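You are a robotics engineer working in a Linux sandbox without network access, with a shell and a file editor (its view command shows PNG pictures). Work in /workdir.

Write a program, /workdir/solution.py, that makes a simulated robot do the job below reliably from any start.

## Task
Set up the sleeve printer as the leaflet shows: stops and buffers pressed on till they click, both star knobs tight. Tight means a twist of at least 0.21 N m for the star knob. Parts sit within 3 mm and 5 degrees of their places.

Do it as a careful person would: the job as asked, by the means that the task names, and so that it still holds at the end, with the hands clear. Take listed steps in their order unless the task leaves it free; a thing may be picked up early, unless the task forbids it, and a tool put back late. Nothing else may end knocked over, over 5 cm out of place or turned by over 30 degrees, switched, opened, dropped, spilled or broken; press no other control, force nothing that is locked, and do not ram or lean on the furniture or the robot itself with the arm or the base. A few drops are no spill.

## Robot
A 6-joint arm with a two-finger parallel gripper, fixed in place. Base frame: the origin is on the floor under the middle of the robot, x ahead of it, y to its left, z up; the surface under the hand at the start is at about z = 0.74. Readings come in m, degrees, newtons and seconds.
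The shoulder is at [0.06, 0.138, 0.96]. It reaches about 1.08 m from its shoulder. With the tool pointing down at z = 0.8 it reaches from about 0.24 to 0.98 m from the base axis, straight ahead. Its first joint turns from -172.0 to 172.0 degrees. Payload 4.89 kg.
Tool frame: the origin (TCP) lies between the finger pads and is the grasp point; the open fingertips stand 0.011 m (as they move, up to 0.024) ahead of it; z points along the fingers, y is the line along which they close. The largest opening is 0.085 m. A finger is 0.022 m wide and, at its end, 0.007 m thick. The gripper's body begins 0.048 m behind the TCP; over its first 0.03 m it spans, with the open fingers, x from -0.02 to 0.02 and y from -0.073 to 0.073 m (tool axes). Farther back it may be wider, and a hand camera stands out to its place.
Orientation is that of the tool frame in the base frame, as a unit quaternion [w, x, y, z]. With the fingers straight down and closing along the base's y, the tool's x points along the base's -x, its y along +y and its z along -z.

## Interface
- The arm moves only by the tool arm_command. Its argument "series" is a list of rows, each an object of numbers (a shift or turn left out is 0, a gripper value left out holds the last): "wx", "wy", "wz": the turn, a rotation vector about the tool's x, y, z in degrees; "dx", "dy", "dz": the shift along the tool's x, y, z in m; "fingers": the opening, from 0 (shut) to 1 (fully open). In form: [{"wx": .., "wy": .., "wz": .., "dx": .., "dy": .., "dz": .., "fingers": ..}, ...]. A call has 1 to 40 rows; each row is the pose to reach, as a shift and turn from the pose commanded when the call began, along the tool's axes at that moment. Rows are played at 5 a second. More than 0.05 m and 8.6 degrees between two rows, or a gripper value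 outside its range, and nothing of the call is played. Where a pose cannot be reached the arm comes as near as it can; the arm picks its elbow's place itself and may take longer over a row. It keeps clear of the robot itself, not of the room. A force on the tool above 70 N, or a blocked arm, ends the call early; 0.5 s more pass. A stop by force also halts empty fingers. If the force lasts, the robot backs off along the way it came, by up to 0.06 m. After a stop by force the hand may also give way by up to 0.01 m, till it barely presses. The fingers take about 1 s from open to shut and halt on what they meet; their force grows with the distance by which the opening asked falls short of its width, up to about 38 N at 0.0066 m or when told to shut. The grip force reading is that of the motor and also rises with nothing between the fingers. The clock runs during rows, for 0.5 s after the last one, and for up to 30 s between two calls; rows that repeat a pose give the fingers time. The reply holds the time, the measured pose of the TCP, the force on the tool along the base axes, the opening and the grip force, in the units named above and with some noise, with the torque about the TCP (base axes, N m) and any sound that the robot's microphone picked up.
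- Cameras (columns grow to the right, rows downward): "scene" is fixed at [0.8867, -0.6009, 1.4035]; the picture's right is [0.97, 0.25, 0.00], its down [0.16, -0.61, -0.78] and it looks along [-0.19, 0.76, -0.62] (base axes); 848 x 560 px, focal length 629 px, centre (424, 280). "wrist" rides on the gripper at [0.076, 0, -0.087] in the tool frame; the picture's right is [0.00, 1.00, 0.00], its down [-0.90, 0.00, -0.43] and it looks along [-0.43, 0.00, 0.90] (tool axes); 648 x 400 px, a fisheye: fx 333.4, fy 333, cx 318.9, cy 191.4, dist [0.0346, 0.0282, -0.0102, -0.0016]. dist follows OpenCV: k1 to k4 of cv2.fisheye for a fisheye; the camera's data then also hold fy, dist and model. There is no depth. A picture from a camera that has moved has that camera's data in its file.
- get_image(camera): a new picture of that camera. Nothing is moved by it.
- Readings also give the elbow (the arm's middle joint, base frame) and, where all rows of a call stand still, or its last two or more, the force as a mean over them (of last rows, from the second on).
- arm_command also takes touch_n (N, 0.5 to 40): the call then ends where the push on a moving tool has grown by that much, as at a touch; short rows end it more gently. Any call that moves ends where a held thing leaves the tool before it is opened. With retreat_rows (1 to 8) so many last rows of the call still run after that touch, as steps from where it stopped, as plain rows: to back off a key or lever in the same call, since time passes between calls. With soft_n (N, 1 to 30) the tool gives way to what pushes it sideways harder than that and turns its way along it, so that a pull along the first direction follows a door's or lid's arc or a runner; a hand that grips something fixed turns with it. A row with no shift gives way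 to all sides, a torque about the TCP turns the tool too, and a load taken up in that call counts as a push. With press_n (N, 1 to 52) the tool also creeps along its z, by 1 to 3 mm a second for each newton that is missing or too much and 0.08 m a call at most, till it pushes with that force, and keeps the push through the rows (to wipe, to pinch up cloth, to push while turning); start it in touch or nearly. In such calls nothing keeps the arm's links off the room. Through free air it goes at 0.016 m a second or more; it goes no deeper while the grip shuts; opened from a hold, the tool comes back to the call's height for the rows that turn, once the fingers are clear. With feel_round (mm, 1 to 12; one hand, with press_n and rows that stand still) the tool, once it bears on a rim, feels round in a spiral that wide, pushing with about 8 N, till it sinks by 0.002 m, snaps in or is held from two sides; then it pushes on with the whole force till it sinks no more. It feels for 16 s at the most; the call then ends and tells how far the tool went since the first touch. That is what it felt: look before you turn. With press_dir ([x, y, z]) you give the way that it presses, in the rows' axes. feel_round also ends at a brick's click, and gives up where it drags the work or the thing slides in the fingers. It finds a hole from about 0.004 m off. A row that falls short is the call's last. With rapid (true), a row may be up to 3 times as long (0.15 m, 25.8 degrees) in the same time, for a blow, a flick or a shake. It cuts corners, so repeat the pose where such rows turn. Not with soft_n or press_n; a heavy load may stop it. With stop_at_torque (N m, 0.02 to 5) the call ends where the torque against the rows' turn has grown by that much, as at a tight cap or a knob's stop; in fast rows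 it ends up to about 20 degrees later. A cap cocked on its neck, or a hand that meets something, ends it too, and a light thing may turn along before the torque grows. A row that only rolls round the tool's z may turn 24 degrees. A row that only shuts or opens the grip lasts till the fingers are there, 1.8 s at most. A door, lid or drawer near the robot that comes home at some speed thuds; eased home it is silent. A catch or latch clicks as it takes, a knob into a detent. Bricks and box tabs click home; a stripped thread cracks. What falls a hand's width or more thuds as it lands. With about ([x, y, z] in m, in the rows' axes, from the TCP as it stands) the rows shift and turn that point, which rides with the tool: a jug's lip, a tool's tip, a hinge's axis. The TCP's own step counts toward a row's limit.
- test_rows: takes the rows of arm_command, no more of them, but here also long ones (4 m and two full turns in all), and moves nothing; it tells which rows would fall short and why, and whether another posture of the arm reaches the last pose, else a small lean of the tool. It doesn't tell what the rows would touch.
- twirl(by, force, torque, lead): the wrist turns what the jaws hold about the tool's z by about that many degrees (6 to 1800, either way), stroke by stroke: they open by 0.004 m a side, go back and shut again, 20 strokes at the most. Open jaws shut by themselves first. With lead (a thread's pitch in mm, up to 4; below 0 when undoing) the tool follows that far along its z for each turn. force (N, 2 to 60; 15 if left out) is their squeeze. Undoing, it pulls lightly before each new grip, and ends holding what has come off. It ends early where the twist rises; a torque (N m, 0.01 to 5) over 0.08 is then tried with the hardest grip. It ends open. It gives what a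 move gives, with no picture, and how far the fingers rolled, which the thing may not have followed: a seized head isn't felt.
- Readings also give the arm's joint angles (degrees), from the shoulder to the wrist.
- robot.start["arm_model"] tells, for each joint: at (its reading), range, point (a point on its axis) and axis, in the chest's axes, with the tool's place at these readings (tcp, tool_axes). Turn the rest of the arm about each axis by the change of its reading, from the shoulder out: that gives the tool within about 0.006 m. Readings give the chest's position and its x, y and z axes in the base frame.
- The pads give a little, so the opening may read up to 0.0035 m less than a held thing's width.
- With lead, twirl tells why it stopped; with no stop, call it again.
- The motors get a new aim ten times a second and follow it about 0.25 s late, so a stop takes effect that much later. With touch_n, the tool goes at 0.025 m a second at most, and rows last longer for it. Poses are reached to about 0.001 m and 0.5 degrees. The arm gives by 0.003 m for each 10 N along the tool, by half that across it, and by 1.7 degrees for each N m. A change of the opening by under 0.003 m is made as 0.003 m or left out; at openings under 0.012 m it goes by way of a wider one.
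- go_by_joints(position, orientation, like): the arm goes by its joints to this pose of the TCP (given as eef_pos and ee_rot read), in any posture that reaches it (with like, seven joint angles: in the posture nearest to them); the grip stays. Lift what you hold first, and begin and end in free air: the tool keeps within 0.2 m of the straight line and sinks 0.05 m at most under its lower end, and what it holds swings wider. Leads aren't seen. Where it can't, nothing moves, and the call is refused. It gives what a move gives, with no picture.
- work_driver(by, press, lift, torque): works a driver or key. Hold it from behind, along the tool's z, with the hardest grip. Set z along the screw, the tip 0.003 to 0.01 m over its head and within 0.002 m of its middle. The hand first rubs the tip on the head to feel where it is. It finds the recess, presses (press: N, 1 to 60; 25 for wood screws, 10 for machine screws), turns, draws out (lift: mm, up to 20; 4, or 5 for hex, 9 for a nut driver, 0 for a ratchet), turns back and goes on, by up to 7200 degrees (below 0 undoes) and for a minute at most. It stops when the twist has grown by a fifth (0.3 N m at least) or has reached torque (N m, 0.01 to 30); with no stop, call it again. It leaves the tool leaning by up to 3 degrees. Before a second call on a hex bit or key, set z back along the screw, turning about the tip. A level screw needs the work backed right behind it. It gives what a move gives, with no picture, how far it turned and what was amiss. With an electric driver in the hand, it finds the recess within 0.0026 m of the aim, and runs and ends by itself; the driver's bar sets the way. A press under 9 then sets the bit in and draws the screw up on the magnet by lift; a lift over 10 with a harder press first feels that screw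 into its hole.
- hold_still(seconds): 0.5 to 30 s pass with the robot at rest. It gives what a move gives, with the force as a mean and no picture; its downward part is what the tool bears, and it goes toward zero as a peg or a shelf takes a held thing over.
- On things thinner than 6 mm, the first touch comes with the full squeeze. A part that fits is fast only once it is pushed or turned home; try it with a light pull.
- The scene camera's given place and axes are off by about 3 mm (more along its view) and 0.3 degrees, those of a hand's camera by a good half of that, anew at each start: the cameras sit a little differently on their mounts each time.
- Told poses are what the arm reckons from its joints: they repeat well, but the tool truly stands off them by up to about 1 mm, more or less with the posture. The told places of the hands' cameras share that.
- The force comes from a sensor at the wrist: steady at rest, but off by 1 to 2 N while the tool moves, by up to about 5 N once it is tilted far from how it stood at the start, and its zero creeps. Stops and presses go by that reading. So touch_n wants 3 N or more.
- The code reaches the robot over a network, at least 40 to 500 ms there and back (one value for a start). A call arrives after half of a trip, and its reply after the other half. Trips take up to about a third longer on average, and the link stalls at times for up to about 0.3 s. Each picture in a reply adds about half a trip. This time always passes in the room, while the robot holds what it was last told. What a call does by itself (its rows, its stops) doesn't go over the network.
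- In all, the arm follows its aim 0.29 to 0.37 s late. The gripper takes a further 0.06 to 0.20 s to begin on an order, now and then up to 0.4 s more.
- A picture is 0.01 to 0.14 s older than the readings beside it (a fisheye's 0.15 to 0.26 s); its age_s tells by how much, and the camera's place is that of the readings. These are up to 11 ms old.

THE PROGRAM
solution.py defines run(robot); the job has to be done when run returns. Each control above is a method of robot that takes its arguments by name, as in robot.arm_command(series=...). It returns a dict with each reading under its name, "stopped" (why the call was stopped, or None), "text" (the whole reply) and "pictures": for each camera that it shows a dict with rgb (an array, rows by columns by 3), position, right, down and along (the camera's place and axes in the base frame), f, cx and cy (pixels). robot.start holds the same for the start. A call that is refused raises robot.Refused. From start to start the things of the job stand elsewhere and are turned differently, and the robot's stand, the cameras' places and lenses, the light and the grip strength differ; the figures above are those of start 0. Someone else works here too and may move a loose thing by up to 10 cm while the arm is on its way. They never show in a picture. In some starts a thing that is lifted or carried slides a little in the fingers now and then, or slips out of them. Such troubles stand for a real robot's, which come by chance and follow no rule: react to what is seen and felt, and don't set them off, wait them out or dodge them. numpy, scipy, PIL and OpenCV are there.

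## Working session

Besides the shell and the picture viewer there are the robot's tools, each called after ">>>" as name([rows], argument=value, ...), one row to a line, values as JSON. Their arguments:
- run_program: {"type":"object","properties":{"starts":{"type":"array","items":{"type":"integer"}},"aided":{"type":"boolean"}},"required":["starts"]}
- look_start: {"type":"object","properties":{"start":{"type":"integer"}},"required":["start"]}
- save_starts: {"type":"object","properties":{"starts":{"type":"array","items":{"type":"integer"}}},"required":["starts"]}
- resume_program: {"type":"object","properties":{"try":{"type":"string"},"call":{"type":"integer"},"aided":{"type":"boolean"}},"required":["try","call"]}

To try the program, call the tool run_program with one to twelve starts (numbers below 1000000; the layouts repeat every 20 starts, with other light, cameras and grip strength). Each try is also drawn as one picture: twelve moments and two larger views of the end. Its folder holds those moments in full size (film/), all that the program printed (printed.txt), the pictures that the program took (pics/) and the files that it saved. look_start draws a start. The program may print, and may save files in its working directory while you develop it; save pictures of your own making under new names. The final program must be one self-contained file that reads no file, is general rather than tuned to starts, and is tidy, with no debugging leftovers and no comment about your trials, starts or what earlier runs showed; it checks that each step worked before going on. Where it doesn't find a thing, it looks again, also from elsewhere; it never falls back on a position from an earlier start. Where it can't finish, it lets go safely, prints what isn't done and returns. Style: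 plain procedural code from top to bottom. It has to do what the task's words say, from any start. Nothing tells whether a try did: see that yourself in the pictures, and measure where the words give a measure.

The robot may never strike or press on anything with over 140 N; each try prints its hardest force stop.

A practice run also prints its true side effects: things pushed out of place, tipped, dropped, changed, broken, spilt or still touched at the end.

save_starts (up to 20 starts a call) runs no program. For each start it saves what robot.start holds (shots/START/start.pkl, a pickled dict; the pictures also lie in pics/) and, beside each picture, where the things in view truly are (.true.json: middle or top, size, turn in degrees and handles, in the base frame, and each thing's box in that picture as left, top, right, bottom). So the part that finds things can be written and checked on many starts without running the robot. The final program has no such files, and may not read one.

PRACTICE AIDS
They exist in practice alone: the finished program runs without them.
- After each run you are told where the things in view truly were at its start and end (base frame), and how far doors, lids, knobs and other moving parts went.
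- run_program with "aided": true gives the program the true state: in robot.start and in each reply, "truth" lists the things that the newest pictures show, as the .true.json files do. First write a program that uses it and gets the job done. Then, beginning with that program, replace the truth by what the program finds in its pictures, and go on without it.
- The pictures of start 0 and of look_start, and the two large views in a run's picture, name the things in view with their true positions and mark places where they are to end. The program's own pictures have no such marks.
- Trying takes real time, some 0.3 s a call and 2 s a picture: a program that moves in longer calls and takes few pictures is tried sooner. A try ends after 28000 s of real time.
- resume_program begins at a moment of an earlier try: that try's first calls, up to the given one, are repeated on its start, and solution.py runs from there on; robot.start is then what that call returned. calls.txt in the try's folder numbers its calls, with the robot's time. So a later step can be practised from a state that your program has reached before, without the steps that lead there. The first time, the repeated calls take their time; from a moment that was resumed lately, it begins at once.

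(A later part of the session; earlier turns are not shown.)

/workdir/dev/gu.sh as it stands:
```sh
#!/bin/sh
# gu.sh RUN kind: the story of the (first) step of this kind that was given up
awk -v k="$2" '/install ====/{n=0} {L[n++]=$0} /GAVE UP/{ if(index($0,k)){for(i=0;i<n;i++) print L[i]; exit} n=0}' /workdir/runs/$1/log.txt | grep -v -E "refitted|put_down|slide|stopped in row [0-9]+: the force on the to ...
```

>>> run_program(starts=[122,113,116,118,120,132,135,137,139,141,145,150], aided=true)

```text
start 122: the program ran to its end; ended at 4039 s after 1539 calls; force stops 0; side effects: none; picture: runs/023_start122/film.png
truly, at the start (base frame, m): printer base middle [0.64, 0.039, 0.765], turned -45.0 degrees; printing bed middle [0.457, 0.244, 0.755], turned 33.0 degrees; orange screen middle [0.336, 0.396, 0.757], turned -136.0 degrees; clamp plate middle [0.816, -0.152, 0.75], turned -43.0 degrees; clamp plate middle [0.874, -0.207, 0.75], turned -43.0 degrees; small squeegee middle [0.928, -0.077, 0.788], turned -43.0 degrees; blank sleeve pack middle [1.008, -0.244, 0.756], turned 18.0 degrees; register stop middle [0.744, -0.236, 0.755], turned -32.0 degrees; register stop middle [0.945, -0.162, 0.755], turned -46.0 degrees; register stop middle [0.798, -0.297, 0.755], turned 127.0 degrees; rubber buffer middle [0.796, -0.187, 0.756], turned -176.0 degrees; rubber buffer middle [0.842, -0.275, 0.756], turned 107.0 degrees; star knob middle [0.855, -0.119, 0.758], turned 92.0 degrees; star knob middle [0.891, -0.156, 0.758], turned 143.0 degrees; screen board middle [0.395, 0.277, 0.743], turned -48.0 degrees; hinge plate middle [0.72, 0.119, 0.787], turned to -0.0 degrees (shut 0.0, open 100.0)
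truly, at the end (base frame, m): printer base middle [0.64, 0.039, 0.765], turned -45.0 degrees; orange screen middle [0.667, 0.066, 0.798], turned -45.0 degrees; clamp plate middle [0.774, 0.047, 0.814], turned -45.0 degrees; small squeegee middle [0.861, -0.21, 0.754], turned 114.0 degrees; blank sleeve pack middle [0.536, 0.009, 0.777], turned -45.0 degrees; star knob middle [0.775, 0.046, 0.83], turned 115.0 degrees; press parts board middle [0.886, -0.202, 0.754], turned -43.0 degrees; hinge plate middle [0.72, 0.119, 0.787], turned to -0.0 degrees (shut 0.0, open 100.0)
truly, parts that move: hinge plate turns from 0 (shut) to 100 (open) degrees: -0 at the start, -0 to -0 on the way, -0 at the end
gave up the squeegee would not go on
The printer is set up.

start 113: the program ran to its end; ended at 3177 s after 1262 calls; force stops 0; side effects: none; picture: runs/023_start113/film.png
truly, at the start (base frame, m): printer base middle [0.605, 0.216, 0.765], turned -45.0 degrees; printing bed middle [0.435, 0.383, 0.755], turned 45.0 degrees; orange screen middle [0.314, 0.576, 0.757], turned 157.0 degrees; clamp plate middle [0.793, 0.022, 0.75], turned 48.0 degrees; clamp plate middle [0.849, -0.021, 0.75], turned -26.0 degrees; small squeegee middle [0.887, 0.11, 0.788], turned -45.0 degrees; blank sleeve pack middle [0.948, -0.038, 0.756], turned -142.0 degrees; register stop middle [0.661, -0.04, 0.755], turned -166.0 degrees; register stop middle [0.784, -0.035, 0.755], turned -134.0 degrees; register stop middle [0.728, -0.079, 0.755], turned 69.0 degrees; rubber buffer middle [0.965, 0.074, 0.756], turned -108.0 degrees; rubber buffer middle [0.82, -0.059, 0.756], turned 126.0 degrees; star knob middle [0.817, 0.081, 0.758], turned 135.0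 degrees; star knob middle [0.905, 0.033, 0.758], turned 23.0 degrees; screen board middle [0.37, 0.448, 0.743], turned -45.0 degrees; hinge plate middle [0.684, 0.296, 0.787], turned to -0.0 degrees (shut 0.0, open 100.0)
truly, at the end (base frame, m): printer base middle [0.605, 0.216, 0.765], turned -45.0 degrees; orange screen middle [0.632, 0.242, 0.798], turned -45.0 degrees; clamp plate middle [0.612, 0.35, 0.814], turned 134.0 degrees; clamp plate middle [0.739, 0.223, 0.814], turned -45.0 degrees; small squeegee middle [0.624, 0.063, 0.809], turned -45.0 degrees; blank sleeve pack middle [0.502, 0.185, 0.777], turned 135.0 degrees; rubber buffer middle [0.676, 0.11, 0.777], turned -104.0 degrees; rubber buffer middle [0.499, 0.287, 0.777], turned -144.0 degrees; star knob middle [0.612, 0.35, 0.83], turned 115.0 degrees; star knob middle [0.739, 0.223, 0.83], turned -66.0 degrees; hinge plate middle [0.685, 0.295, 0.787], turned to -0.0 degrees (shut 0.0, open 100.0); press parts board middle [0.841, -0.014, 0.754], turned -45.0 degrees; printer leaflet middle [0.861, 0.432, 0.873], turned -54.0 degrees
truly, parts that move: hinge plate turns from 0 (shut) to 100 (open) degrees: -0 at the start, -0 to -0 on the way, -0 at the end
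The printer is set up.

start 116: the program ran to its end; ended at 3880 s after 1465 calls; force stops 0; side effects: none; picture: runs/023_start116/film.png
truly, at the start (base frame, m): printer base middle [0.605, 0.216, 0.765], turned -45.0 degrees; printing bed middle [0.449, 0.395, 0.755], turned 47.0 degrees; orange screen middle [0.327, 0.579, 0.757], turned -74.0 degrees; clamp plate middle [0.703, -0.1, 0.75], turned -150.0 degrees; clamp plate middle [0.847, -0.051, 0.75], turned -42.0 degrees; small squeegee middle [0.887, 0.11, 0.788], turned -45.0 degrees; blank sleeve pack middle [0.867, -0.124, 0.756], turned 49.0 degrees; register stop middle [0.666, -0.024, 0.755], turned 69.0 degrees; register stop middle [0.79, -0.067, 0.755], turned 72.0 degrees; register stop middle [0.783, -0.112, 0.755], turned 138.0 degrees; rubber buffer middle [0.769, 0.016, 0.756], turned -175.0 degrees; rubber buffer middle [0.839, 0.054, 0.756], turned -45.0 degrees; star knob middle [0.793, 0.082, 0.758], turned 176.0 degrees; star knob middle [0.87, 0.028, 0.758], turned 135.0 degrees; screen board middle [0.382, 0.458, 0.743], turned -43.0 degrees; hinge plate middle [0.684, 0.296, 0.787], turned to -0.0 degrees (shut 0.0, open 100.0)
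truly, at the end (base frame, m): printer base middle [0.604, 0.216, 0.765], turned -45.0 degrees; orange screen middle [0.631, 0.242, 0.798], turned -45.0 degrees; clamp plate middle [0.611, 0.35, 0.814], turned -45.0 degrees; clamp plate middle [0.739, 0.224, 0.814], turned -45.0 degrees; small squeegee middle [0.676, 0.068, 0.801], turned -45.0 degrees; blank sleeve pack middle [0.501, 0.187, 0.777], turned -45.0 degrees; rubber buffer middle [0.499, 0.287, 0.777], turned -158.0 degrees; star knob middle [0.612, 0.35, 0.83], turned -126.0 degrees; star knob middle [0.739, 0.223, 0.83], turned 115.0 degrees; press parts board middle [0.841, -0.014, 0.754], turned -45.0 degrees; hinge plate middle [0.684, 0.296, 0.787], turned to -0.0 degrees (shut 0.0, open 100.0)
truly, parts that move: hinge plate turns from 0 (shut) to 100 (open) degrees: -0 at the start, -0 to -0 on the way, -0 at the end
gave up the squeegee would not go on
The printer is set up.

start 118: the program ran to its end; ended at 4162 s after 1684 calls; force stops 0; side effects: none; picture: runs/023_start118/film.png
truly, at the start (base frame, m): printer base middle [0.569, 0.18, 0.765], turned -45.0 degrees; printing bed middle [0.396, 0.386, 0.755], turned 44.0 degrees; orange screen middle [0.352, 0.545, 0.757], turned -125.0 degrees; clamp plate middle [0.738, 0.002, 0.75], turned -45.0 degrees; clamp plate middle [0.832, -0.057, 0.75], turned 62.0 degrees; small squeegee middle [0.852, 0.074, 0.788], turned -45.0 degrees; blank sleeve pack middle [0.945, -0.091, 0.755], turned 42.0 degrees; register stop middle [0.615, -0.074, 0.755], turned -145.0 degrees; register stop middle [0.688, -0.108, 0.755], turned 135.0 degrees; register stop middle [0.775, -0.054, 0.755], turned -72.0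 degrees; rubber buffer middle [0.689, -0.032, 0.756], turned 135.0 degrees; rubber buffer middle [0.783, -0.095, 0.756], turned 31.0 degrees; star knob middle [0.677, -0.152, 0.752], turned 127.0 degrees; star knob middle [0.719, -0.071, 0.758], turned -50.0 degrees; hinge plate middle [0.649, 0.26, 0.787], turned to -0.0 degrees (shut 0.0, open 100.0); press parts board middle [0.806, -0.049, 0.754], turned -45.0 degrees
truly, at the end (base frame, m): printer base middle [0.569, 0.18, 0.765], turned -45.0 degrees; orange screen middle [0.597, 0.207, 0.798], turned -45.0 degrees; clamp plate middle [0.577, 0.315, 0.814], turned -45.0 degrees; clamp plate middle [0.704, 0.188, 0.814], turned -45.0 degrees; small squeegee middle [0.588, 0.029, 0.809], turned -45.0 degrees; blank sleeve pack middle [0.77, -0.034, 0.768], turned 2.0 degrees; star knob middle [0.704, 0.188, 0.83], turned 116.0 degrees; star knob middle [0.577, 0.315, 0.83], turned -125.0 degrees; press parts board middle [0.806, -0.049, 0.754], turned -45.0 degrees; hinge plate middle [0.649, 0.26, 0.787], turned to -0.0 degrees (shut 0.0, open 100.0)
truly, parts that move: hinge plate turns from 0 (shut) to 100 (open) degrees: -0 at the start, -0 to -0 on the way, -0 at the end
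gave up the pack would not go on
The printer is set up.

start 120: the program ran to its end; ended at 5008 s after 1920 calls; force stops 0; side effects: sp buffer0 on the floor; picture: runs/023_start120/film.png
truly, at the start (base frame, m): printer base middle [0.605, 0.216, 0.765], turned -45.0 degrees; printing bed middle [0.452, 0.429, 0.755], turned 52.0 degrees; orange screen middle [0.297, 0.562, 0.757], turned 46.0 degrees; clamp plate middle [0.977, 0.045, 0.75], turned -168.0 degrees; clamp plate middle [0.781, -0.099, 0.75], turned -75.0 degrees; small squeegee middle [0.887, 0.11, 0.788], turned -45.0 degrees; blank sleeve pack middle [0.914, -0.115, 0.756], turned -132.0 degrees; register stop middle [0.752, -0.157, 0.749], turned -117.0 degrees; register stop middle [0.88, -0.019, 0.755], turned -20.0 degrees; register stop middle [0.926, 0.014, 0.755], turned -175.0 degrees; rubber buffer middle [0.632, -0.057, 0.749], turned 141.0 degrees; rubber buffer middle [0.839, -0.035, 0.756], turned 159.0 degrees; star knob middle [0.817, 0.058, 0.758], turned -170.0 degrees; star knob middle [0.87, 0.028, 0.758], turned 135.0 degrees
truly, at the end (base frame, m): printer base middle [0.604, 0.216, 0.765], turned -45.0 degrees; orange screen middle [0.632, 0.243, 0.798], turned -45.0 degrees; clamp plate middle [0.612, 0.35, 0.814], turned -45.0 degrees; clamp plate middle [0.739, 0.223, 0.814], turned -45.0 degrees; small squeegee middle [0.623, 0.064, 0.809], turned -45.0 degrees; blank sleeve pack middle [0.502, 0.186, 0.777], turned 135.0 degrees; rubber buffer middle [0.499, 0.287, 0.777], turned -174.0 degrees; star knob middle [0.612, 0.35, 0.83], turned 114.0 degrees; star knob middle [0.739, 0.223, 0.83], turned 116.0 degrees; hinge plate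 middle [0.684, 0.296, 0.787], turned to -0.0 degrees (shut 0.0, open 100.0); press parts board middle [0.841, -0.014, 0.754], turned -45.0 degrees
truly, parts that move: hinge plate turns from 0 (shut) to 100 (open) degrees: -0 at the start, -0 to 0.1 on the way, -0 at the end
gave up no loose buffer was found
The printer is set up.

start 132: the program ran to its end; ended at 4795 s after 1991 calls; force stops 0; side effects: none; picture: runs/023_start132/film.png
truly, at the start (base frame, m): printer base middle [0.66, 0.017, 0.765], turned -134.0 degrees; printing bed middle [0.542, 0.212, 0.754], turned 62.0 degrees; orange screen middle [0.299, 0.339, 0.757], turned 17.0 degrees; clamp plate middle [0.813, -0.152, 0.75], turned -41.0 degrees; clamp plate middle [0.859, -0.203, 0.75], turned -130.0 degrees; small squeegee middle [0.923, -0.072, 0.788], turned -41.0 degrees; blank sleeve pack middle [0.938, -0.272, 0.756], turned 49.0 degrees; register stop middle [0.776, -0.196, 0.755], turned -114.0 degrees; register stop middle [0.904, -0.125, 0.755], turned 89.0 degrees; register stop middle [0.761, -0.263, 0.755], turned -22.0 degrees; rubber buffer middle [0.801, -0.08, 0.75], turned 128.0 degrees; rubber buffer middle [0.915, -0.207, 0.756], turned 127.0 degrees; star knob middle [1.029, -0.133, 0.758], turned -89.0 degrees; star knob middle [0.869, -0.266, 0.758], turned -28.0 degrees; hinge plate middle [0.741, -0.062, 0.787], turned to -0.0 degrees (shut 0.0, open 100.0); screen board middle [0.41, 0.276, 0.743], turned -45.0 degrees
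truly, at the end (base frame, m): printer base middle [0.66, 0.017, 0.765], turned -134.0 degrees; orange screen middle [0.688, -0.009, 0.798], turned -134.0 degrees; clamp plate middle [0.795, 0.011, 0.814], turned 46.0 degrees; clamp plate middle [0.67, -0.117, 0.814], turned -134.0 degrees; small squeegee middle [0.846, -0.061, 0.763], turned -129.0 degrees; blank sleeve pack middle [0.63, 0.12, 0.777], turned 46.0 degrees; star knob middle [0.795, 0.011, 0.83], turned -154.0 degrees; star knob middle [0.669, -0.117, 0.83], turned -34.0 degrees; hinge plate middle [0.741, -0.062, 0.787], turned to -0.0 degrees (shut 0.0, open 100.0); press parts board middle [0.895, -0.206, 0.754], turned -39.0 degrees; printer leaflet middle [0.852, 0.275, 0.873], turned -49.0 degrees
truly, parts that move: hinge plate turns from 0 (shut) to 100 (open) degrees: -0 at the start, -0 to -0 on the way, -0 at the end
gave up the squeegee would not go on
The printer is set up.

start 135: the program ran to its end; ended at 4546 s after 1753 calls; force stops 0; side effects: none; picture: runs/023_start135/film.png
truly, at the start (base frame, m): printer base middle [0.642, 0.24, 0.765], turned 45.0 degrees; printing bed middle [0.487, 0.458, 0.755], turned 54.0 degrees; orange screen middle [0.341, 0.584, 0.757], turned -146.0 degrees; clamp plate middle [0.869, 0.121, 0.75], turned 102.0 degrees; clamp plate middle [0.865, 0.016, 0.75], turned -45.0 degrees; small squeegee middle [0.923, 0.145, 0.788], turned -45.0 degrees; blank sleeve pack middle [0.891, -0.133, 0.756], turned -174.0 degrees; register stop middle [0.75, 0.03, 0.755], turned -36.0 degrees; register stop middle [0.781, -0.063, 0.755], turned 109.0 degrees; register stop middle [0.837, -0.011, 0.755], turned 114.0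 degrees; rubber buffer middle [0.707, 0.041, 0.753], turned 54.0 degrees; rubber buffer middle [0.743, -0.042, 0.756], turned 137.0 degrees; star knob middle [1.006, 0.004, 0.758], turned 107.0 degrees; star knob middle [0.776, -0.005, 0.758], turned -47.0 degrees; hinge plate middle [0.563, 0.321, 0.787], turned to -0.0 degrees (shut 0.0, open 100.0)
truly, at the end (base frame, m): printer base middle [0.642, 0.24, 0.765], turned 45.0 degrees; orange screen middle [0.615, 0.268, 0.798], turned 44.0 degrees; small squeegee middle [0.837, -0.003, 0.754], turned -180.0 degrees; blank sleeve pack middle [0.67, 0.137, 0.777], turned -135.0 degrees; rubber buffer middle [0.748, 0.311, 0.777], turned -122.0 degrees; rubber buffer middle [0.57, 0.135, 0.777], turned 149.0 degrees; press parts board middle [0.877, 0.021, 0.754], turned -45.0 degrees
truly, parts that move: hinge plate turns from 0 (shut) to 100 (open) degrees: -0 at the start, -0 to -0 on the way, -0 at the end
gave up the squeegee would not go on
The printer is set up.

start 137: the program ran to its end; ended at 5448 s after 2009 calls; force stops 0; side effects: none; picture: runs/023_start137/film.png
truly, at the start (base frame, m): printer base middle [0.463, 0.145, 0.765], turned -45.0 degrees; printing bed middle [0.293, 0.306, 0.755], turned 42.0 degrees; orange screen middle [0.114, 0.453, 0.757], turned 164.0 degrees; clamp plate middle [0.618, -0.042, 0.75], turned 74.0 degrees; clamp plate middle [0.712, -0.139, 0.75], turned -12.0 degrees; small squeegee middle [0.756, 0.02, 0.788], turned -46.0 degrees; blank sleeve pack middle [0.757, -0.18, 0.756], turned 44.0 degrees; register stop middle [0.553, -0.122, 0.755], turned 134.0 degrees; register stop middle [0.66, -0.19, 0.755], turned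 2.0 degrees; register stop middle [0.68, -0.102, 0.755], turned 47.0 degrees; rubber buffer middle [0.556, -0.057, 0.749], turned 60.0 degrees; rubber buffer middle [0.64, -0.157, 0.756], turned -67.0 degrees; star knob middle [0.662, 0.012, 0.758], turned -38.0 degrees; star knob middle [0.726, -0.049, 0.758], turned -180.0 degrees; press parts board middle [0.709, -0.103, 0.754], turned -46.0 degrees
truly, at the end (base frame, m): printer base middle [0.463, 0.145, 0.765], turned -45.0 degrees; printing bed middle [0.49, 0.172, 0.776], turned 135.0 degrees; orange screen middle [0.491, 0.172, 0.798], turned -45.0 degrees; clamp plate middle [0.47, 0.279, 0.814], turned 135.0 degrees; clamp plate middle [0.598, 0.152, 0.814], turned -45.0 degrees; small squeegee middle [0.482, -0.007, 0.809], turned -45.0 degrees; blank sleeve pack middle [0.36, 0.115, 0.777], turned -45.0 degrees; register stop middle [0.413, 0.194, 0.777], turned 106.0 degrees; rubber buffer middle [0.767, -0.266, 0.749], turned 151.0 degrees; rubber buffer middle [0.357, 0.216, 0.777], turned 96.0 degrees; star knob middle [0.47, 0.28, 0.83], turned -5.0 degrees; star knob middle [0.598, 0.152, 0.83], turned 115.0 degrees; press parts board middle [0.709, -0.103, 0.754], turned -46.0 degrees
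truly, parts that move: hinge plate turns from 0 (shut) to 100 (open) degrees: -0 at the start, -0 to -0 on the way, -0 at the end; brown mailer front wall turns from 90 (shut) to 0 (open) degrees: 0 at the start, 0 to 0 on the way, 0 at the end
gave up no loose buffer was found
The printer is set up.

start 139: the program ran to its end; ended at 4561 s after 1622 calls; force stops 0; side effects: none; picture: runs/023_start139/film.png
truly, at the start (base frame, m): printer base middle [0.64, 0.039, 0.765], turned -45.0 degrees; printing bed middle [0.485, 0.208, 0.755], turned -133.0 degrees; orange screen middle [0.375, 0.321, 0.757], turned 48.0 degrees; clamp plate middle [0.786, -0.12, 0.75], turned 172.0 degrees; clamp plate middle [0.829, -0.17, 0.75], turned 85.0 degrees; small squeegee middle [0.923, -0.067, 0.788], turned -45.0 degrees; blank sleeve pack middle [0.925, -0.267, 0.756], turned 45.0 degrees; register stop middle [0.799, -0.313, 0.755], turned -171.0 degrees; register stop middle [0.759, -0.25, 0.755], turned 135.0 degrees; register stop middle [0.847, -0.273, 0.755], turned 19.0 degrees; rubber buffer middle [0.673, -0.231, 0.75], turned 162.0 degrees; rubber buffer middle [0.923, -0.191, 0.756], turned 160.0 degrees; star knob middle [0.996, -0.105, 0.758], turned 44.0 degrees; star knob middle [0.799, -0.226, 0.758], turned 42.0 degrees; hinge plate middle [0.72, 0.119, 0.787], turned to -0.0 degrees (shut 0.0, open 100.0)
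truly, at the end (base frame, m): printer base middle [0.64, 0.039, 0.765], turned -45.0 degrees; orange screen middle [0.667, 0.066, 0.798], turned -45.0 degrees; clamp plate middle [0.648, 0.173, 0.814], turned 135.0 degrees; clamp plate middle [0.775, 0.047, 0.814], turned 135.0 degrees; small squeegee middle [0.658, -0.112, 0.809], turned -45.0 degrees; blank sleeve pack middle [0.537, 0.009, 0.777], turned -45.0 degrees; star knob middle [0.775, 0.046, 0.83], turned 55.0 degrees; star knob middle [0.647, 0.173, 0.83], turned -65.0 degrees; press parts board middle [0.877, -0.191, 0.754], turned -45.0 degrees; hinge plate middle [0.72, 0.119, 0.787], turned to -0.0 degrees (shut 0.0, open 100.0)
truly, parts that move: hinge plate turns from 0 (shut) to 100 (open) degrees: -0 at the start, -0 to -0 on the way, -0 at the end
The printer is set up.

start 141: the program ran to its end; ended at 4608 s after 1779 calls; force stops 0; side effects: none; picture: runs/023_start141/film.png
truly, at the start (base frame, m): printer base middle [0.675, 0.145, 0.765], turned -45.0 degrees; printing bed middle [0.512, 0.343, 0.755], turned 47.0 degrees; orange screen middle [0.36, 0.424, 0.757], turned 47.0 degrees; clamp plate middle [0.814, -0.039, 0.75], turned -25.0 degrees; clamp plate middle [0.847, -0.091, 0.75], turned -160.0 degrees; small squeegee middle [0.958, 0.039, 0.788], turned -45.0 degrees; blank sleeve pack middle [0.96, -0.161, 0.756], turned 45.0 degrees; register stop middle [1.036, -0.028, 0.755], turned -11.0 degrees; register stop middle [0.814, -0.151, 0.755], turned -99.0 degrees; register stop middle [0.839, -0.2, 0.755], turned -159.0 degrees; rubber buffer middle [0.748, -0.154, 0.75], turned 38.0 degrees; rubber buffer middle [0.87, -0.158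, 0.756], turned 161.0 degrees; star knob middle [0.859, 0.001, 0.758], turned -149.0 degrees; star knob middle [0.924, -0.03, 0.758], turned -64.0 degrees
truly, at the end (base frame, m): printer base middle [0.675, 0.145, 0.765], turned -45.0 degrees; orange screen middle [0.702, 0.172, 0.798], turned -45.0 degrees; clamp plate middle [0.682, 0.279, 0.814], turned -45.0 degrees; clamp plate middle [0.81, 0.152, 0.814], turned 135.0 degrees; small squeegee middle [0.92, 0.003, 0.763], turned -45.0 degrees; blank sleeve pack middle [0.572, 0.115, 0.777], turned -45.0 degrees; star knob middle [0.81, 0.152, 0.83], turned 53.0 degrees; star knob middle [0.683, 0.28, 0.83], turned 174.0 degrees; press parts board middle [0.912, -0.085, 0.754], turned -45.0 degrees; hinge plate middle [0.755, 0.225, 0.787], turned to -0.0 degrees (shut 0.0, open 100.0); printer leaflet middle [0.881, 0.411, 0.873], turned -38.0 degrees
truly, parts that move: hinge plate turns from 0 (shut) to 100 (open) degrees: -0 at the start, -0 to 0.1 on the way, -0 at the end
gave up the squeegee would not go on
The printer is set up.

start 145: the program ran to its end; ended at 4387 s after 1507 calls; force stops 0; side effects: none; picture: runs/023_start145/film.png
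truly, at the start (base frame, m): printer base middle [0.65, 0.046, 0.765], turned 133.0 degrees; printing bed middle [0.524, 0.316, 0.755], turned 46.0 degrees; orange screen middle [0.432, 0.481, 0.757], turned 54.0 degrees; clamp plate middle [0.844, -0.104, 0.75], turned -45.0 degrees; clamp plate middle [0.9, -0.161, 0.75], turned -45.0 degrees; small squeegee middle [0.958, -0.032, 0.788], turned -45.0 degrees; blank sleeve pack middle [0.933, -0.251, 0.756], turned 36.0 degrees; register stop middle [0.757, -0.177, 0.755], turned 135.0 degrees; register stop middle [0.821, -0.217, 0.755], turned -47.0 degrees; register stop middle [1.006, -0.115, 0.755], turned -156.0 degrees; rubber buffer middle [0.831, -0.158, 0.756], turned 147.0 degrees; rubber buffer middle [0.791, -0.231, 0.756], turned 39.0 degrees; star knob middle [0.887, -0.06, 0.758], turned 135.0 degrees; star knob middle [0.94, -0.113, 0.758], turned 135.0 degrees; hinge plate middle [0.567, -0.031, 0.787], turned to -0.0 degrees (shut 0.0, open 100.0)
truly, at the end (base frame, m): printer base middle [0.65, 0.046, 0.765], turned 133.0 degrees; orange screen middle [0.622, 0.02, 0.798], turned 133.0 degrees; clamp plate middle [0.638, -0.087, 0.814], turned -47.0 degrees; clamp plate middle [0.515, 0.043, 0.814], turned -47.0 degrees; small squeegee middle [0.637, 0.198, 0.809], turned -47.0 degrees; blank sleeve pack middle [0.754, 0.072, 0.777], turned -47.0 degrees; register stop middle [0.719, -0.083, 0.777], turned 153.0 degrees; star knob middle [0.638, -0.088, 0.83], turned 176.0 degrees; star knob middle [0.515, 0.043, 0.83], turned 112.0 degrees; hinge plate middle [0.567, -0.031, 0.787], turned to -0.0 degrees (shut 0.0, open 100.0); printer leaflet middle [0.919, 0.275, 0.873], turned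 -54.0 degrees; screen board middle [0.458, 0.381, 0.743], turned -44.0 degrees
truly, parts that move: hinge plate turns from 0 (shut) to 100 (open) degrees: -0 at the start, -0 to -0 on the way, -0 at the end
The printer is set up.

start 150: the program ran to its end; ended at 6040 s after 2294 calls; force stops 0; side effects: none; picture: runs/023_start150/film.png
truly, at the start (base frame, m): printer base middle [0.605, 0.286, 0.765], turned -45.0 degrees; printing bed middle [0.441, 0.483, 0.755], turned 44.0 degrees; orange screen middle [0.338, 0.673, 0.757], turned -151.0 degrees; clamp plate middle [0.749, 0.111, 0.75], turned 27.0 degrees; clamp plate middle [0.829, 0.052, 0.75], turned -45.0 degrees; small squeegee middle [0.887, 0.18, 0.788], turned -45.0 degrees; blank sleeve pack middle [0.89, -0.02, 0.756], turned 45.0 degrees; register stop middle [0.68, 0.066, 0.755], turned -152.0 degrees; register stop middle [0.93, 0.117, 0.755], turned 48.0 degrees; register stop middle [0.793, -0.028, 0.755], turned 6.0 degrees; rubber buffer middle [0.782, 0.199, 0.749], turned 40.0 degrees; rubber buffer middle [0.776, 0.023, 0.756], turned -113.0 degrees; star knob middle [0.817, 0.152, 0.758], turned 135.0 degrees; star knob middle [0.903, 0.076, 0.758], turned 147.0 degrees
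truly, at the end (base frame, m): printer base middle [0.604, 0.286, 0.765], turned -45.0 degrees; orange screen middle [0.633, 0.313, 0.798], turned -45.0 degrees; clamp plate middle [0.612, 0.421, 0.814], turned 135.0 degrees; clamp plate middle [0.74, 0.294, 0.814], turned -45.0 degrees; small squeegee middle [0.891, 0.057, 0.754], turned -176.0 degrees; blank sleeve pack middle [0.502, 0.257, 0.777], turned -45.0 degrees; rubber buffer middle [0.775, 0.184, 0.749], turned 9.0 degrees; rubber buffer middle [0.774, 0.027, 0.756], turned -114.0 degrees; star knob middle [0.612, 0.421, 0.83], turned 176.0 degrees; star knob middle [0.739, 0.294, 0.83], turned 168.0 degrees; press parts board middle [0.841, 0.056, 0.754], turned -45.0 degrees; hinge plate middle [0.684, 0.366, 0.787], turned to -0.0 degrees (shut 0.0, open 100.0)
truly, parts that move: hinge plate turns from 0 (shut) to 100 (open) degrees: -0 at the start, -0 to -0 on the way, -0 at the end
gave up the buffer would not go on
gave up the buffer would not go on
gave up the squeegee would not go on
The printer is set up.
```

```bash
cd /workdir && for s in 122 116 132; do echo "=== $s"; W=150 dev/gu.sh 023_start$s squeegee | head -32; done
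```

```text
=== 122
1162 install ======== pack done (9s)
1170 measure squeegee True [928.1 -76.6 786.9] tilt 0.5 err [ 0.1 0.4 -1.1] yaw -0.1 tilt 0.5/0 
1170 plan_move tip [ 0. 0. 49.] w 17 open 29 lean 0/0 roll 29/22 to [120. -94. 29.6] 
1178 pick True w 16.8 F [0.4, 0.8, -1.5] off [-0.1 -0. 0.6][-0. -0. 0.] first 0.61 
1180 DROP squeegee 2 7 14 [140.1 -66.1 165.4][ -1.2 179.9 -0.3]
1182 travel FAILED goal [ 658.6 -112.4 874.2][ 68.9 166.2 0.1] at [ 692.6 -107. 904.8][ -67.8 -166.6 0.4] 
1182 insert False [20.2 27.5 61.5][-0.4 0. 0.7] 
1193 measure squeegee False [ 658.7 -112.4 808.2] tilt 0.1 err [-237.3 69.6 54.2] yaw -9.0 tilt 0.1/90 STALE 
1201 measure squeegee False [928.1 -76.6 786.9] tilt 0.5 err [ 32.1 105.4 32.9] yaw -7.1 tilt 0.5/90 STALE 
1236 survey missing [] 
1244 measure squeegee False [ 658.7 -112.4 808.2] tilt 0.1 err [-237.3 69.6 54.2] yaw -9.0 tilt 0.1/90 
1252 measure squeegee True [ 896.5 -182. 754. ] tilt 90.7 err [ 0.5 -0. -0. ] yaw 0.3 tilt 90.7/90 
1252 plan_move tip [10.3 4. 39. ] w 78 open 85.3 lean 8/8 roll -165/-21 to [379.9 -18.2 14. ] 
1259 pick True w 78.1 F [-0.2, 0.3, -1.9] off [0.5 0. 0.5][ 0. -0.4 -0. ] first 0.64 
1261 DROP squeegee 2 7 18 [330.9 22.3 83.5][-177. 24. -8.5]
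1263 travel FAILED goal [ 908.8 -203.7 794.9][ -0. -171.6 -0. ] at [ 890. -179.5 823.1][154.6 -90.1 8.4] 
1274 measure squeegee False [ 658.7 -112.4 808.2] tilt 0.1 err [-242.3 73.6 54.2] yaw 15.0 tilt 0.1/90 
1282 measure squeegee False [ 896.1 -203.7 753.7] tilt 90.0 err [ -4.9 -17.7 -0.3] yaw 60.0 tilt 90.0/90 
1315 survey missing [] 
1323 measure squeegee False [ 658.7 -112.4 808.2] tilt 0.1 err [-242.3 73.6 54.2] yaw 15.0 tilt 0.1/90 
1331 measure squeegee True [ 883.3 -196.5 754. ] tilt 88.7 err [-17.7 -10.5 -0. ] yaw 0.3 tilt 88.7/90 
1331 plan_move tip [ 0. 4. 39.] w 78 open 85.3 lean 1/0 roll 37/-23 to [370.2 -28.5 14. ] 
1338 pick False w 85.1 F [-0.5, 0.9, -1.3] 
1347 measure squeegee False [ 658.7 -112.4 808.2] tilt 0.1 err [-235.3 78.6 54.2] yaw 15.0 tilt 0.1/90 
1355 measure squeegee True [ 875.7 -202.4 754.2] tilt 88.9 err [-18.3 -11.4 0.2] yaw 0.4 tilt 88.9/90 
1355 plan_move tip [10.3 4. 39. ] w 78 open 85.3 lean 1/0 roll 36/-24 to [410.5 -37.2 14. ] 
1359 reach_for FAILED [-0.3 1. -3.5][-0.3 -0.1 0.2] err [-18.3 -11.4 0.2] yaw 0.4 tilt 88.9/90 
1359 pick False w 85.1 F [-0.6, 0.3, 1.0] 
1368 measure squeegee False [ 658.7 -112.4 808.2] tilt 0.1 err [-235.3 78.6 54.2] yaw 15.0 tilt 0.1/90 
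1376 measure squeegee True [ 875.7 -202.2 754.2] tilt 87.6 err [-18.3 -11.2 0.2] yaw 0.3 tilt 87.6/90 
1376 plan_move tip [-10.3 4. 39. ] w 78 open 85.3 lean 3/0 roll 36/-26 to [361.8 -78.8 14.1] 
1383 pick False w 85.1 F [-0.3, 1.0, -1.5] 
=== 116
1205 install ======== pack done (12s)
1213 measure squeegee True [887.4 109.5 787. ] tilt 0.1 err [ 0.4 -0.5 -1. ] yaw -0.1 tilt 0.1/0 
1213 plan_move tip [ 0. 0. 49.] w 17 open 29 lean 0/0 roll 43/38 to [120. -94. 29.6] 
1220 DROP squeegee 0 7 8 [275.6 124.3 111.1][ -0.4 -179.9 -0. ]
1222 pick False w 0.0 F [-0.1, 0.1, 0.3] off [0.5 0. 0.2][ 0. -0.1 -0. ] first 0.63 
1232 measure squeegee False [623.2 64.4 808.2] tilt 0.1 err [-262.8 -45.6 20.2] yaw 0.0 tilt 0.1/0 
1240 measure squeegee True [886.4 110. 787.3] tilt 0.3 err [ 0.4 -0. -0.7] yaw -0.5 tilt 0.3/0 
1240 plan_move tip [-10.3 0. 49. ] w 17 open 29 lean 0/0 roll 44/39 to [120. -94. 29.6] 
1247 pick True w 16.8 F [0.0, 0.2, -0.5] off [ 0.2 -0. 0. ][0. 0. 0.] first 0.65 
1249 DROP squeegee 2 10 14 [109.8 -94.5 162.6][ -0. -179.9 -0.4]
1251 travel FAILED goal [616.1 71.5 873.7][ 68.8 166.2 0.1] at [615.5 71.2 902.2][ 69.1 166.1 0.4] 
1251 insert False [-0.2 -0.3 59.5][ 0.2 0. -0.2] 
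1261 measure squeegee False [623.2 64.4 808.2] tilt 0.1 err [-52.8 -3.6 7.2] yaw 0.0 tilt 0.1/34 STALE 
1269 measure squeegee False [886.4 110. 787.3] tilt 0.3 err [210.4 42. -13.7] yaw -0.5 tilt 0.3/34 STALE 
1304 survey missing [] 
1312 measure squeegee False [623.2 64.4 808.2] tilt 0.1 err [-52.8 -3.6 7.2] yaw 0.0 tilt 0.1/34 
1320 measure squeegee True [676.1 67.8 801.1] tilt 34.6 err [ 0.1 -0.2 0.1] yaw 0.5 tilt 34.6/34 
1328 measure squeegee False [623.2 64.4 808.2] tilt 0.1 err [-52.8 -3.6 7.2] yaw 0.0 tilt 0.1/34 
1336 measure squeegee True [676.4 67.8 801.2] tilt 34.5 err [ 0.4 -0.2 0.2] yaw 0.4 tilt 34.5/34 
1344 measure squeegee False [623.2 64.4 808.2] tilt 0.1 err [-52.8 -3.6 7.2] yaw 0.0 tilt 0.1/34 
1352 measure squeegee True [676.3 67.9 801.5] tilt 34.5 err [ 0.3 -0.1 0.5] yaw 0.6 tilt 34.5/34 
1360 measure squeegee False [623.2 64.4 808.2] tilt 0.1 err [-52.8 -3.6 7.2] yaw 0.0 tilt 0.1/34 
1368 measure squeegee True [676.1 67.9 801.4] tilt 34.5 err [ 0.1 -0.1 0.4] yaw 0.3 tilt 34.5/34 
1376 measure squeegee False [623.2 64.4 808.2] tilt 0.1 err [-52.8 -3.6 7.2] yaw 0.0 tilt 0.1/34 
1384 measure squeegee True [676.3 67.8 801.2] tilt 34.6 err [ 0.3 -0.2 0.2] yaw 0.5 tilt 34.6/34 
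1392 measure squeegee False [623.2 64.4 808.2] tilt 0.1 err [-52.8 -3.6 7.2] yaw 0.0 tilt 0.1/34 
1400 measure squeegee True [676.3 68. 801.2] tilt 34.5 err [0.3 0. 0.2] yaw 0.1 tilt 34.5/34 
1408 measure squeegee False [623.2 64.4 808.2] tilt 0.1 err [-52.8 -3.6 7.2] yaw 0.0 tilt 0.1/34 
1416 measure squeegee True [676.2 67.9 801.4] tilt 34.7 err [ 0.2 -0.1 0.4] yaw 0.4 tilt 34.7/34 
1424 measure squeegee False [623.2 64.4 808.2] tilt 0.1 err [-52.8 -3.6 7.2] yaw 0.0 tilt 0.1/34 
1432 measure squeegee True [676.1 67.8 801.4] tilt 34.7 err [ 0.1 -0.2 0.4] yaw 0.5 tilt 34.7/34 
1440 measure squeegee False [623.2 64.4 808.2] tilt 0.1 err [-52.8 -3.6 7.2] yaw 0.0 tilt 0.1/34 
=== 132
1675 install ======== pack done (16s)
1683 measure squeegee True [926.6 -77.5 788. ] tilt 0.0 err [ 0.6 -0.5 0. ] yaw 0.7 tilt 0.0/0 
1683 plan_move tip [ 0. 0. 49.] w 17 open 29 lean 0/0 roll 24/-63 to [120. -94. 29.6] 
1691 pick True w 16.8 F [-0.8, -1.1, -0.8] off [-0.2 -0. 0.3][-0. 0.1 0. ] first 0.75 
1693 DROP squeegee 2 0 18 [-95.7 224.7 144.2][-141.5 111. 0.2]
1695 travel FAILED goal [509.5 -3. 874.5][-69.7 165.8 0. ] at [888.2 -71.6 884.5][ 47.5 173.5 -0.2] 
1695 insert False [ 215.6 -318.9 40.7][ -0.1 0.1 -76.2] 
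1706 measure squeegee False [509.6 -2.9 808.7] tilt 0.1 err [-421.4 77.1 10.7] yaw 83.6 tilt 0.1/13 STALE 
1714 measure squeegee True [930.7 -79.8 797.5] tilt 12.2 err [-0.3 0.2 -0.5] yaw -0.3 tilt 12.2/13 STALE 
1749 survey missing [] 
1757 measure squeegee False [509.6 -2.9 808.7] tilt 0.1 err [-421.4 77.1 10.7] yaw 83.6 tilt 0.1/13 
1765 measure squeegee True [930.6 -79.9 797.6] tilt 12.3 err [-0.4 0.1 -0.4] yaw -0.1 tilt 12.3/13 
1765 plan_move tip [-20.5 0. 49. ] w 17 open 29 lean 4/8 roll 24/-71 to [120. -94. 29.6] 
1773 pick True w 16.8 F [-1.3, -1.1, -0.8] off [0.4 0. 0.2][ 0. -0.1 -0. ] first 0.81 
1774 DROP squeegee 1 3 4 [-117.7 244.9 146.3][ 132.1 -118.1 5.2]
1776 travel FAILED goal [493.1 -19.7 874.1][-66.9 159.2 4.6] at [918. -70. 886.8][ -57.2 -166.3 -1.9] 
1776 insert False [ 238.3 -346.4 39.9][ 8.8 10.1 -83.2] 
1787 measure squeegee False [509.6 -2.9 808.7] tilt 0.1 err [-336.4 58.1 45.7] yaw -5.4 tilt 0.1/112 STALE 
1795 measure squeegee False [930.6 -79.9 797.6] tilt 12.3 err [ 84.6 -18.9 34.6] yaw -89.1 tilt 12.3/112 STALE 
1830 survey missing [] 
1838 measure squeegee False [509.6 -2.9 808.7] tilt 0.1 err [-336.4 58.1 45.7] yaw -5.4 tilt 0.1/112 
1846 measure squeegee True [846. -60.9 763.6] tilt 113.2 err [-0. 0.1 0.6] yaw 0.5 tilt 113.2/112 
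1854 measure squeegee False [509.6 -2.9 808.7] tilt 0.1 err [-336.4 58.1 45.7] yaw -5.4 tilt 0.1/112 
1862 measure squeegee True [846.1 -61.1 763.3] tilt 113.3 err [ 0.1 -0.1 0.3] yaw 0.4 tilt 113.3/112 
1870 measure squeegee False [509.6 -2.9 808.7] tilt 0.1 err [-336.4 58.1 45.7] yaw -5.4 tilt 0.1/112 
1878 measure squeegee True [845.9 -61.2 763.3] tilt 113.4 err [-0.1 -0.2 0.3] yaw 0.3 tilt 113.4/112 
1886 measure squeegee False [509.6 -2.9 808.7] tilt 0.1 err [-336.4 58.1 45.7] yaw -5.4 tilt 0.1/112 
1894 measure squeegee True [846.1 -61.1 763.2] tilt 113.4 err [ 0.1 -0.1 0.2] yaw 0.4 tilt 113.4/112 
1902 measure squeegee False [509.6 -2.9 808.7] tilt 0.1 err [-336.4 58.1 45.7] yaw -5.4 tilt 0.1/112 
1910 measure squeegee True [845.8 -61. 763.7] tilt 113.4 err [-0.2 -0. 0.7] yaw 0.5 tilt 113.4/112 
1918 measure squeegee False [509.6 -2.9 808.7] tilt 0.1 err [-336.4 58.1 45.7] yaw -5.4 tilt 0.1/112 
1926 measure squeegee True [846. -61.1 763.4] tilt 113.3 err [ 0. -0.1 0.4] yaw 0.3 tilt 113.3/112 
```

```bash
cd /workdir && echo "=== 150"; W=150 dev/gu.sh 023_start150 buffer | head -50; echo "=== 137";  W=150 dev/gu.sh 023_start137 buffer | head -30
```

```text
=== 150
400 install ======== stop done 
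420 measure buffer True [782.3 199.7 749.1] tilt 87.2 err [0.3 0.7 0.1] tilt 87.2/88 
420 plan_move tip [-3.5 0. 8.5] w 18 open 30 lean 3/0 roll 51/-11 to [365.5 -52.8 14.8] 
429 pick True w 16.1 F [-0.8, -0.2, -2.3] off [-0.5 0. 0.3][-0. 0.1 -0. ] first 0.58 
430 DROP buffer 1 2 4 [188.7 64.7 94. ][ -2.9 -177.1 0.2]
432 travel FAILED goal [816.3 -9.5 789.3][ 0. 179.9 0. ] at [783.7 198.5 833.6][ -70.6 -162.6 -1.6] 
448 measure buffer True [776.3 22.8 756.1] tilt 0.0 err [ 0.3 -0.2 0.1] tilt 0.0/0 STALE 
482 survey missing [] (8s)
505 measure buffer True [768.2 184.3 749. ] tilt 91.3 err [-0.8 0.3 -0. ] tilt 91.3/89 
531 measure buffer True [768.3 184.3 749.4] tilt 90.7 err [-0.7 0.3 0.4] tilt 90.7/89 
555 measure buffer True [768.5 184.3 748.9] tilt 91.2 err [-0.5 0.3 -0.1] tilt 91.2/89 
560 {'press_n': 6} z 0.7632 F [-3.5, -3.0, 6.3] w 0.0 
570 measure buffer False [499.1 357.7 778.7] tilt 0.1 err [-275.9 173.7 29.7] tilt 0.1/88 
583 measure buffer False [864.1 279.6 748.9] tilt 91.2 err [89.1 95.6 -0.1] tilt 91.2/88 
619 survey missing [] (12s)
627 measure buffer False [499.1 357.7 778.7] tilt 0.1 err [-275.9 173.7 29.7] tilt 0.1/88 
652 measure buffer True [774.8 184.3 749. ] tilt 88.8 err [-0.2 0.3 0. ] tilt 88.8/88 
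661 measure buffer False [499.1 357.7 778.7] tilt 0.1 err [-275.9 173.7 29.7] tilt 0.1/88 
684 measure buffer True [774.9 184.2 749.1] tilt 88.7 err [-0.1 0.2 0.1] tilt 88.7/88 
693 measure buffer False [499.1 357.7 778.7] tilt 0.1 err [-275.9 173.7 29.7] tilt 0.1/88 
718 measure buffer True [775. 184.4 748.8] tilt 89.4 err [-0. 0.4 -0.2] tilt 89.4/88 
727 measure buffer False [499.1 357.7 778.7] tilt 0.1 err [-275.9 173.7 29.7] tilt 0.1/88 
752 measure buffer True [774.7 184.4 749. ] tilt 89.0 err [-0.3 0.4 -0. ] tilt 89.0/88 
761 measure buffer False [499.1 357.7 778.7] tilt 0.1 err [-275.9 173.7 29.7] tilt 0.1/88 
786 measure buffer True [774.9 184.4 748.7] tilt 89.5 err [-0.1 0.4 -0.3] tilt 89.5/88 
795 measure buffer False [499.1 357.7 778.7] tilt 0.1 err [-275.9 173.7 29.7] tilt 0.1/88 
820 measure buffer True [774.8 184.2 749.1] tilt 88.9 err [-0.2 0.2 0.1] tilt 88.9/88 
829 measure buffer False [499.1 357.7 778.7] tilt 0.1 err [-275.9 173.7 29.7] tilt 0.1/88 
854 measure buffer True [774.9 184.4 749.2] tilt 88.8 err [-0.1 0.4 0.2] tilt 88.8/88 
863 measure buffer False [499.1 357.7 778.7] tilt 0.1 err [-275.9 173.7 29.7] tilt 0.1/88 
888 measure buffer True [774.9 184.4 749. ] tilt 89.0 err [-0.1 0.4 -0. ] tilt 89.0/88 
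888 GAVE UP the buffer would not go on
=== 137
857 install ======== buffer done (87s)
867 measure buffer False [534. 39.5 778.7] tilt 0.2 err [ 177. -176.5 1.7] tilt 0.2/0 
902 survey missing [] (12s)
902 measure buffer False [819.7 743.1 760.3] tilt 50.4 err [462.7 527.1 -16.7] tilt 50.4/0 
935 survey missing [] (16s)
935 measure buffer False [731. 705.9 760.6] tilt 38.2 err [374. 489.9 -16.4] tilt 38.2/0 
1015 survey missing ['buffer'] (30s)
1023 measure buffer False [534. 39.5 778.7] tilt 0.2 err [ 177. -176.5 1.7] tilt 0.2/0 
1094 survey missing ['buffer'] (17s)
1094 GAVE UP no loose buffer was found
```

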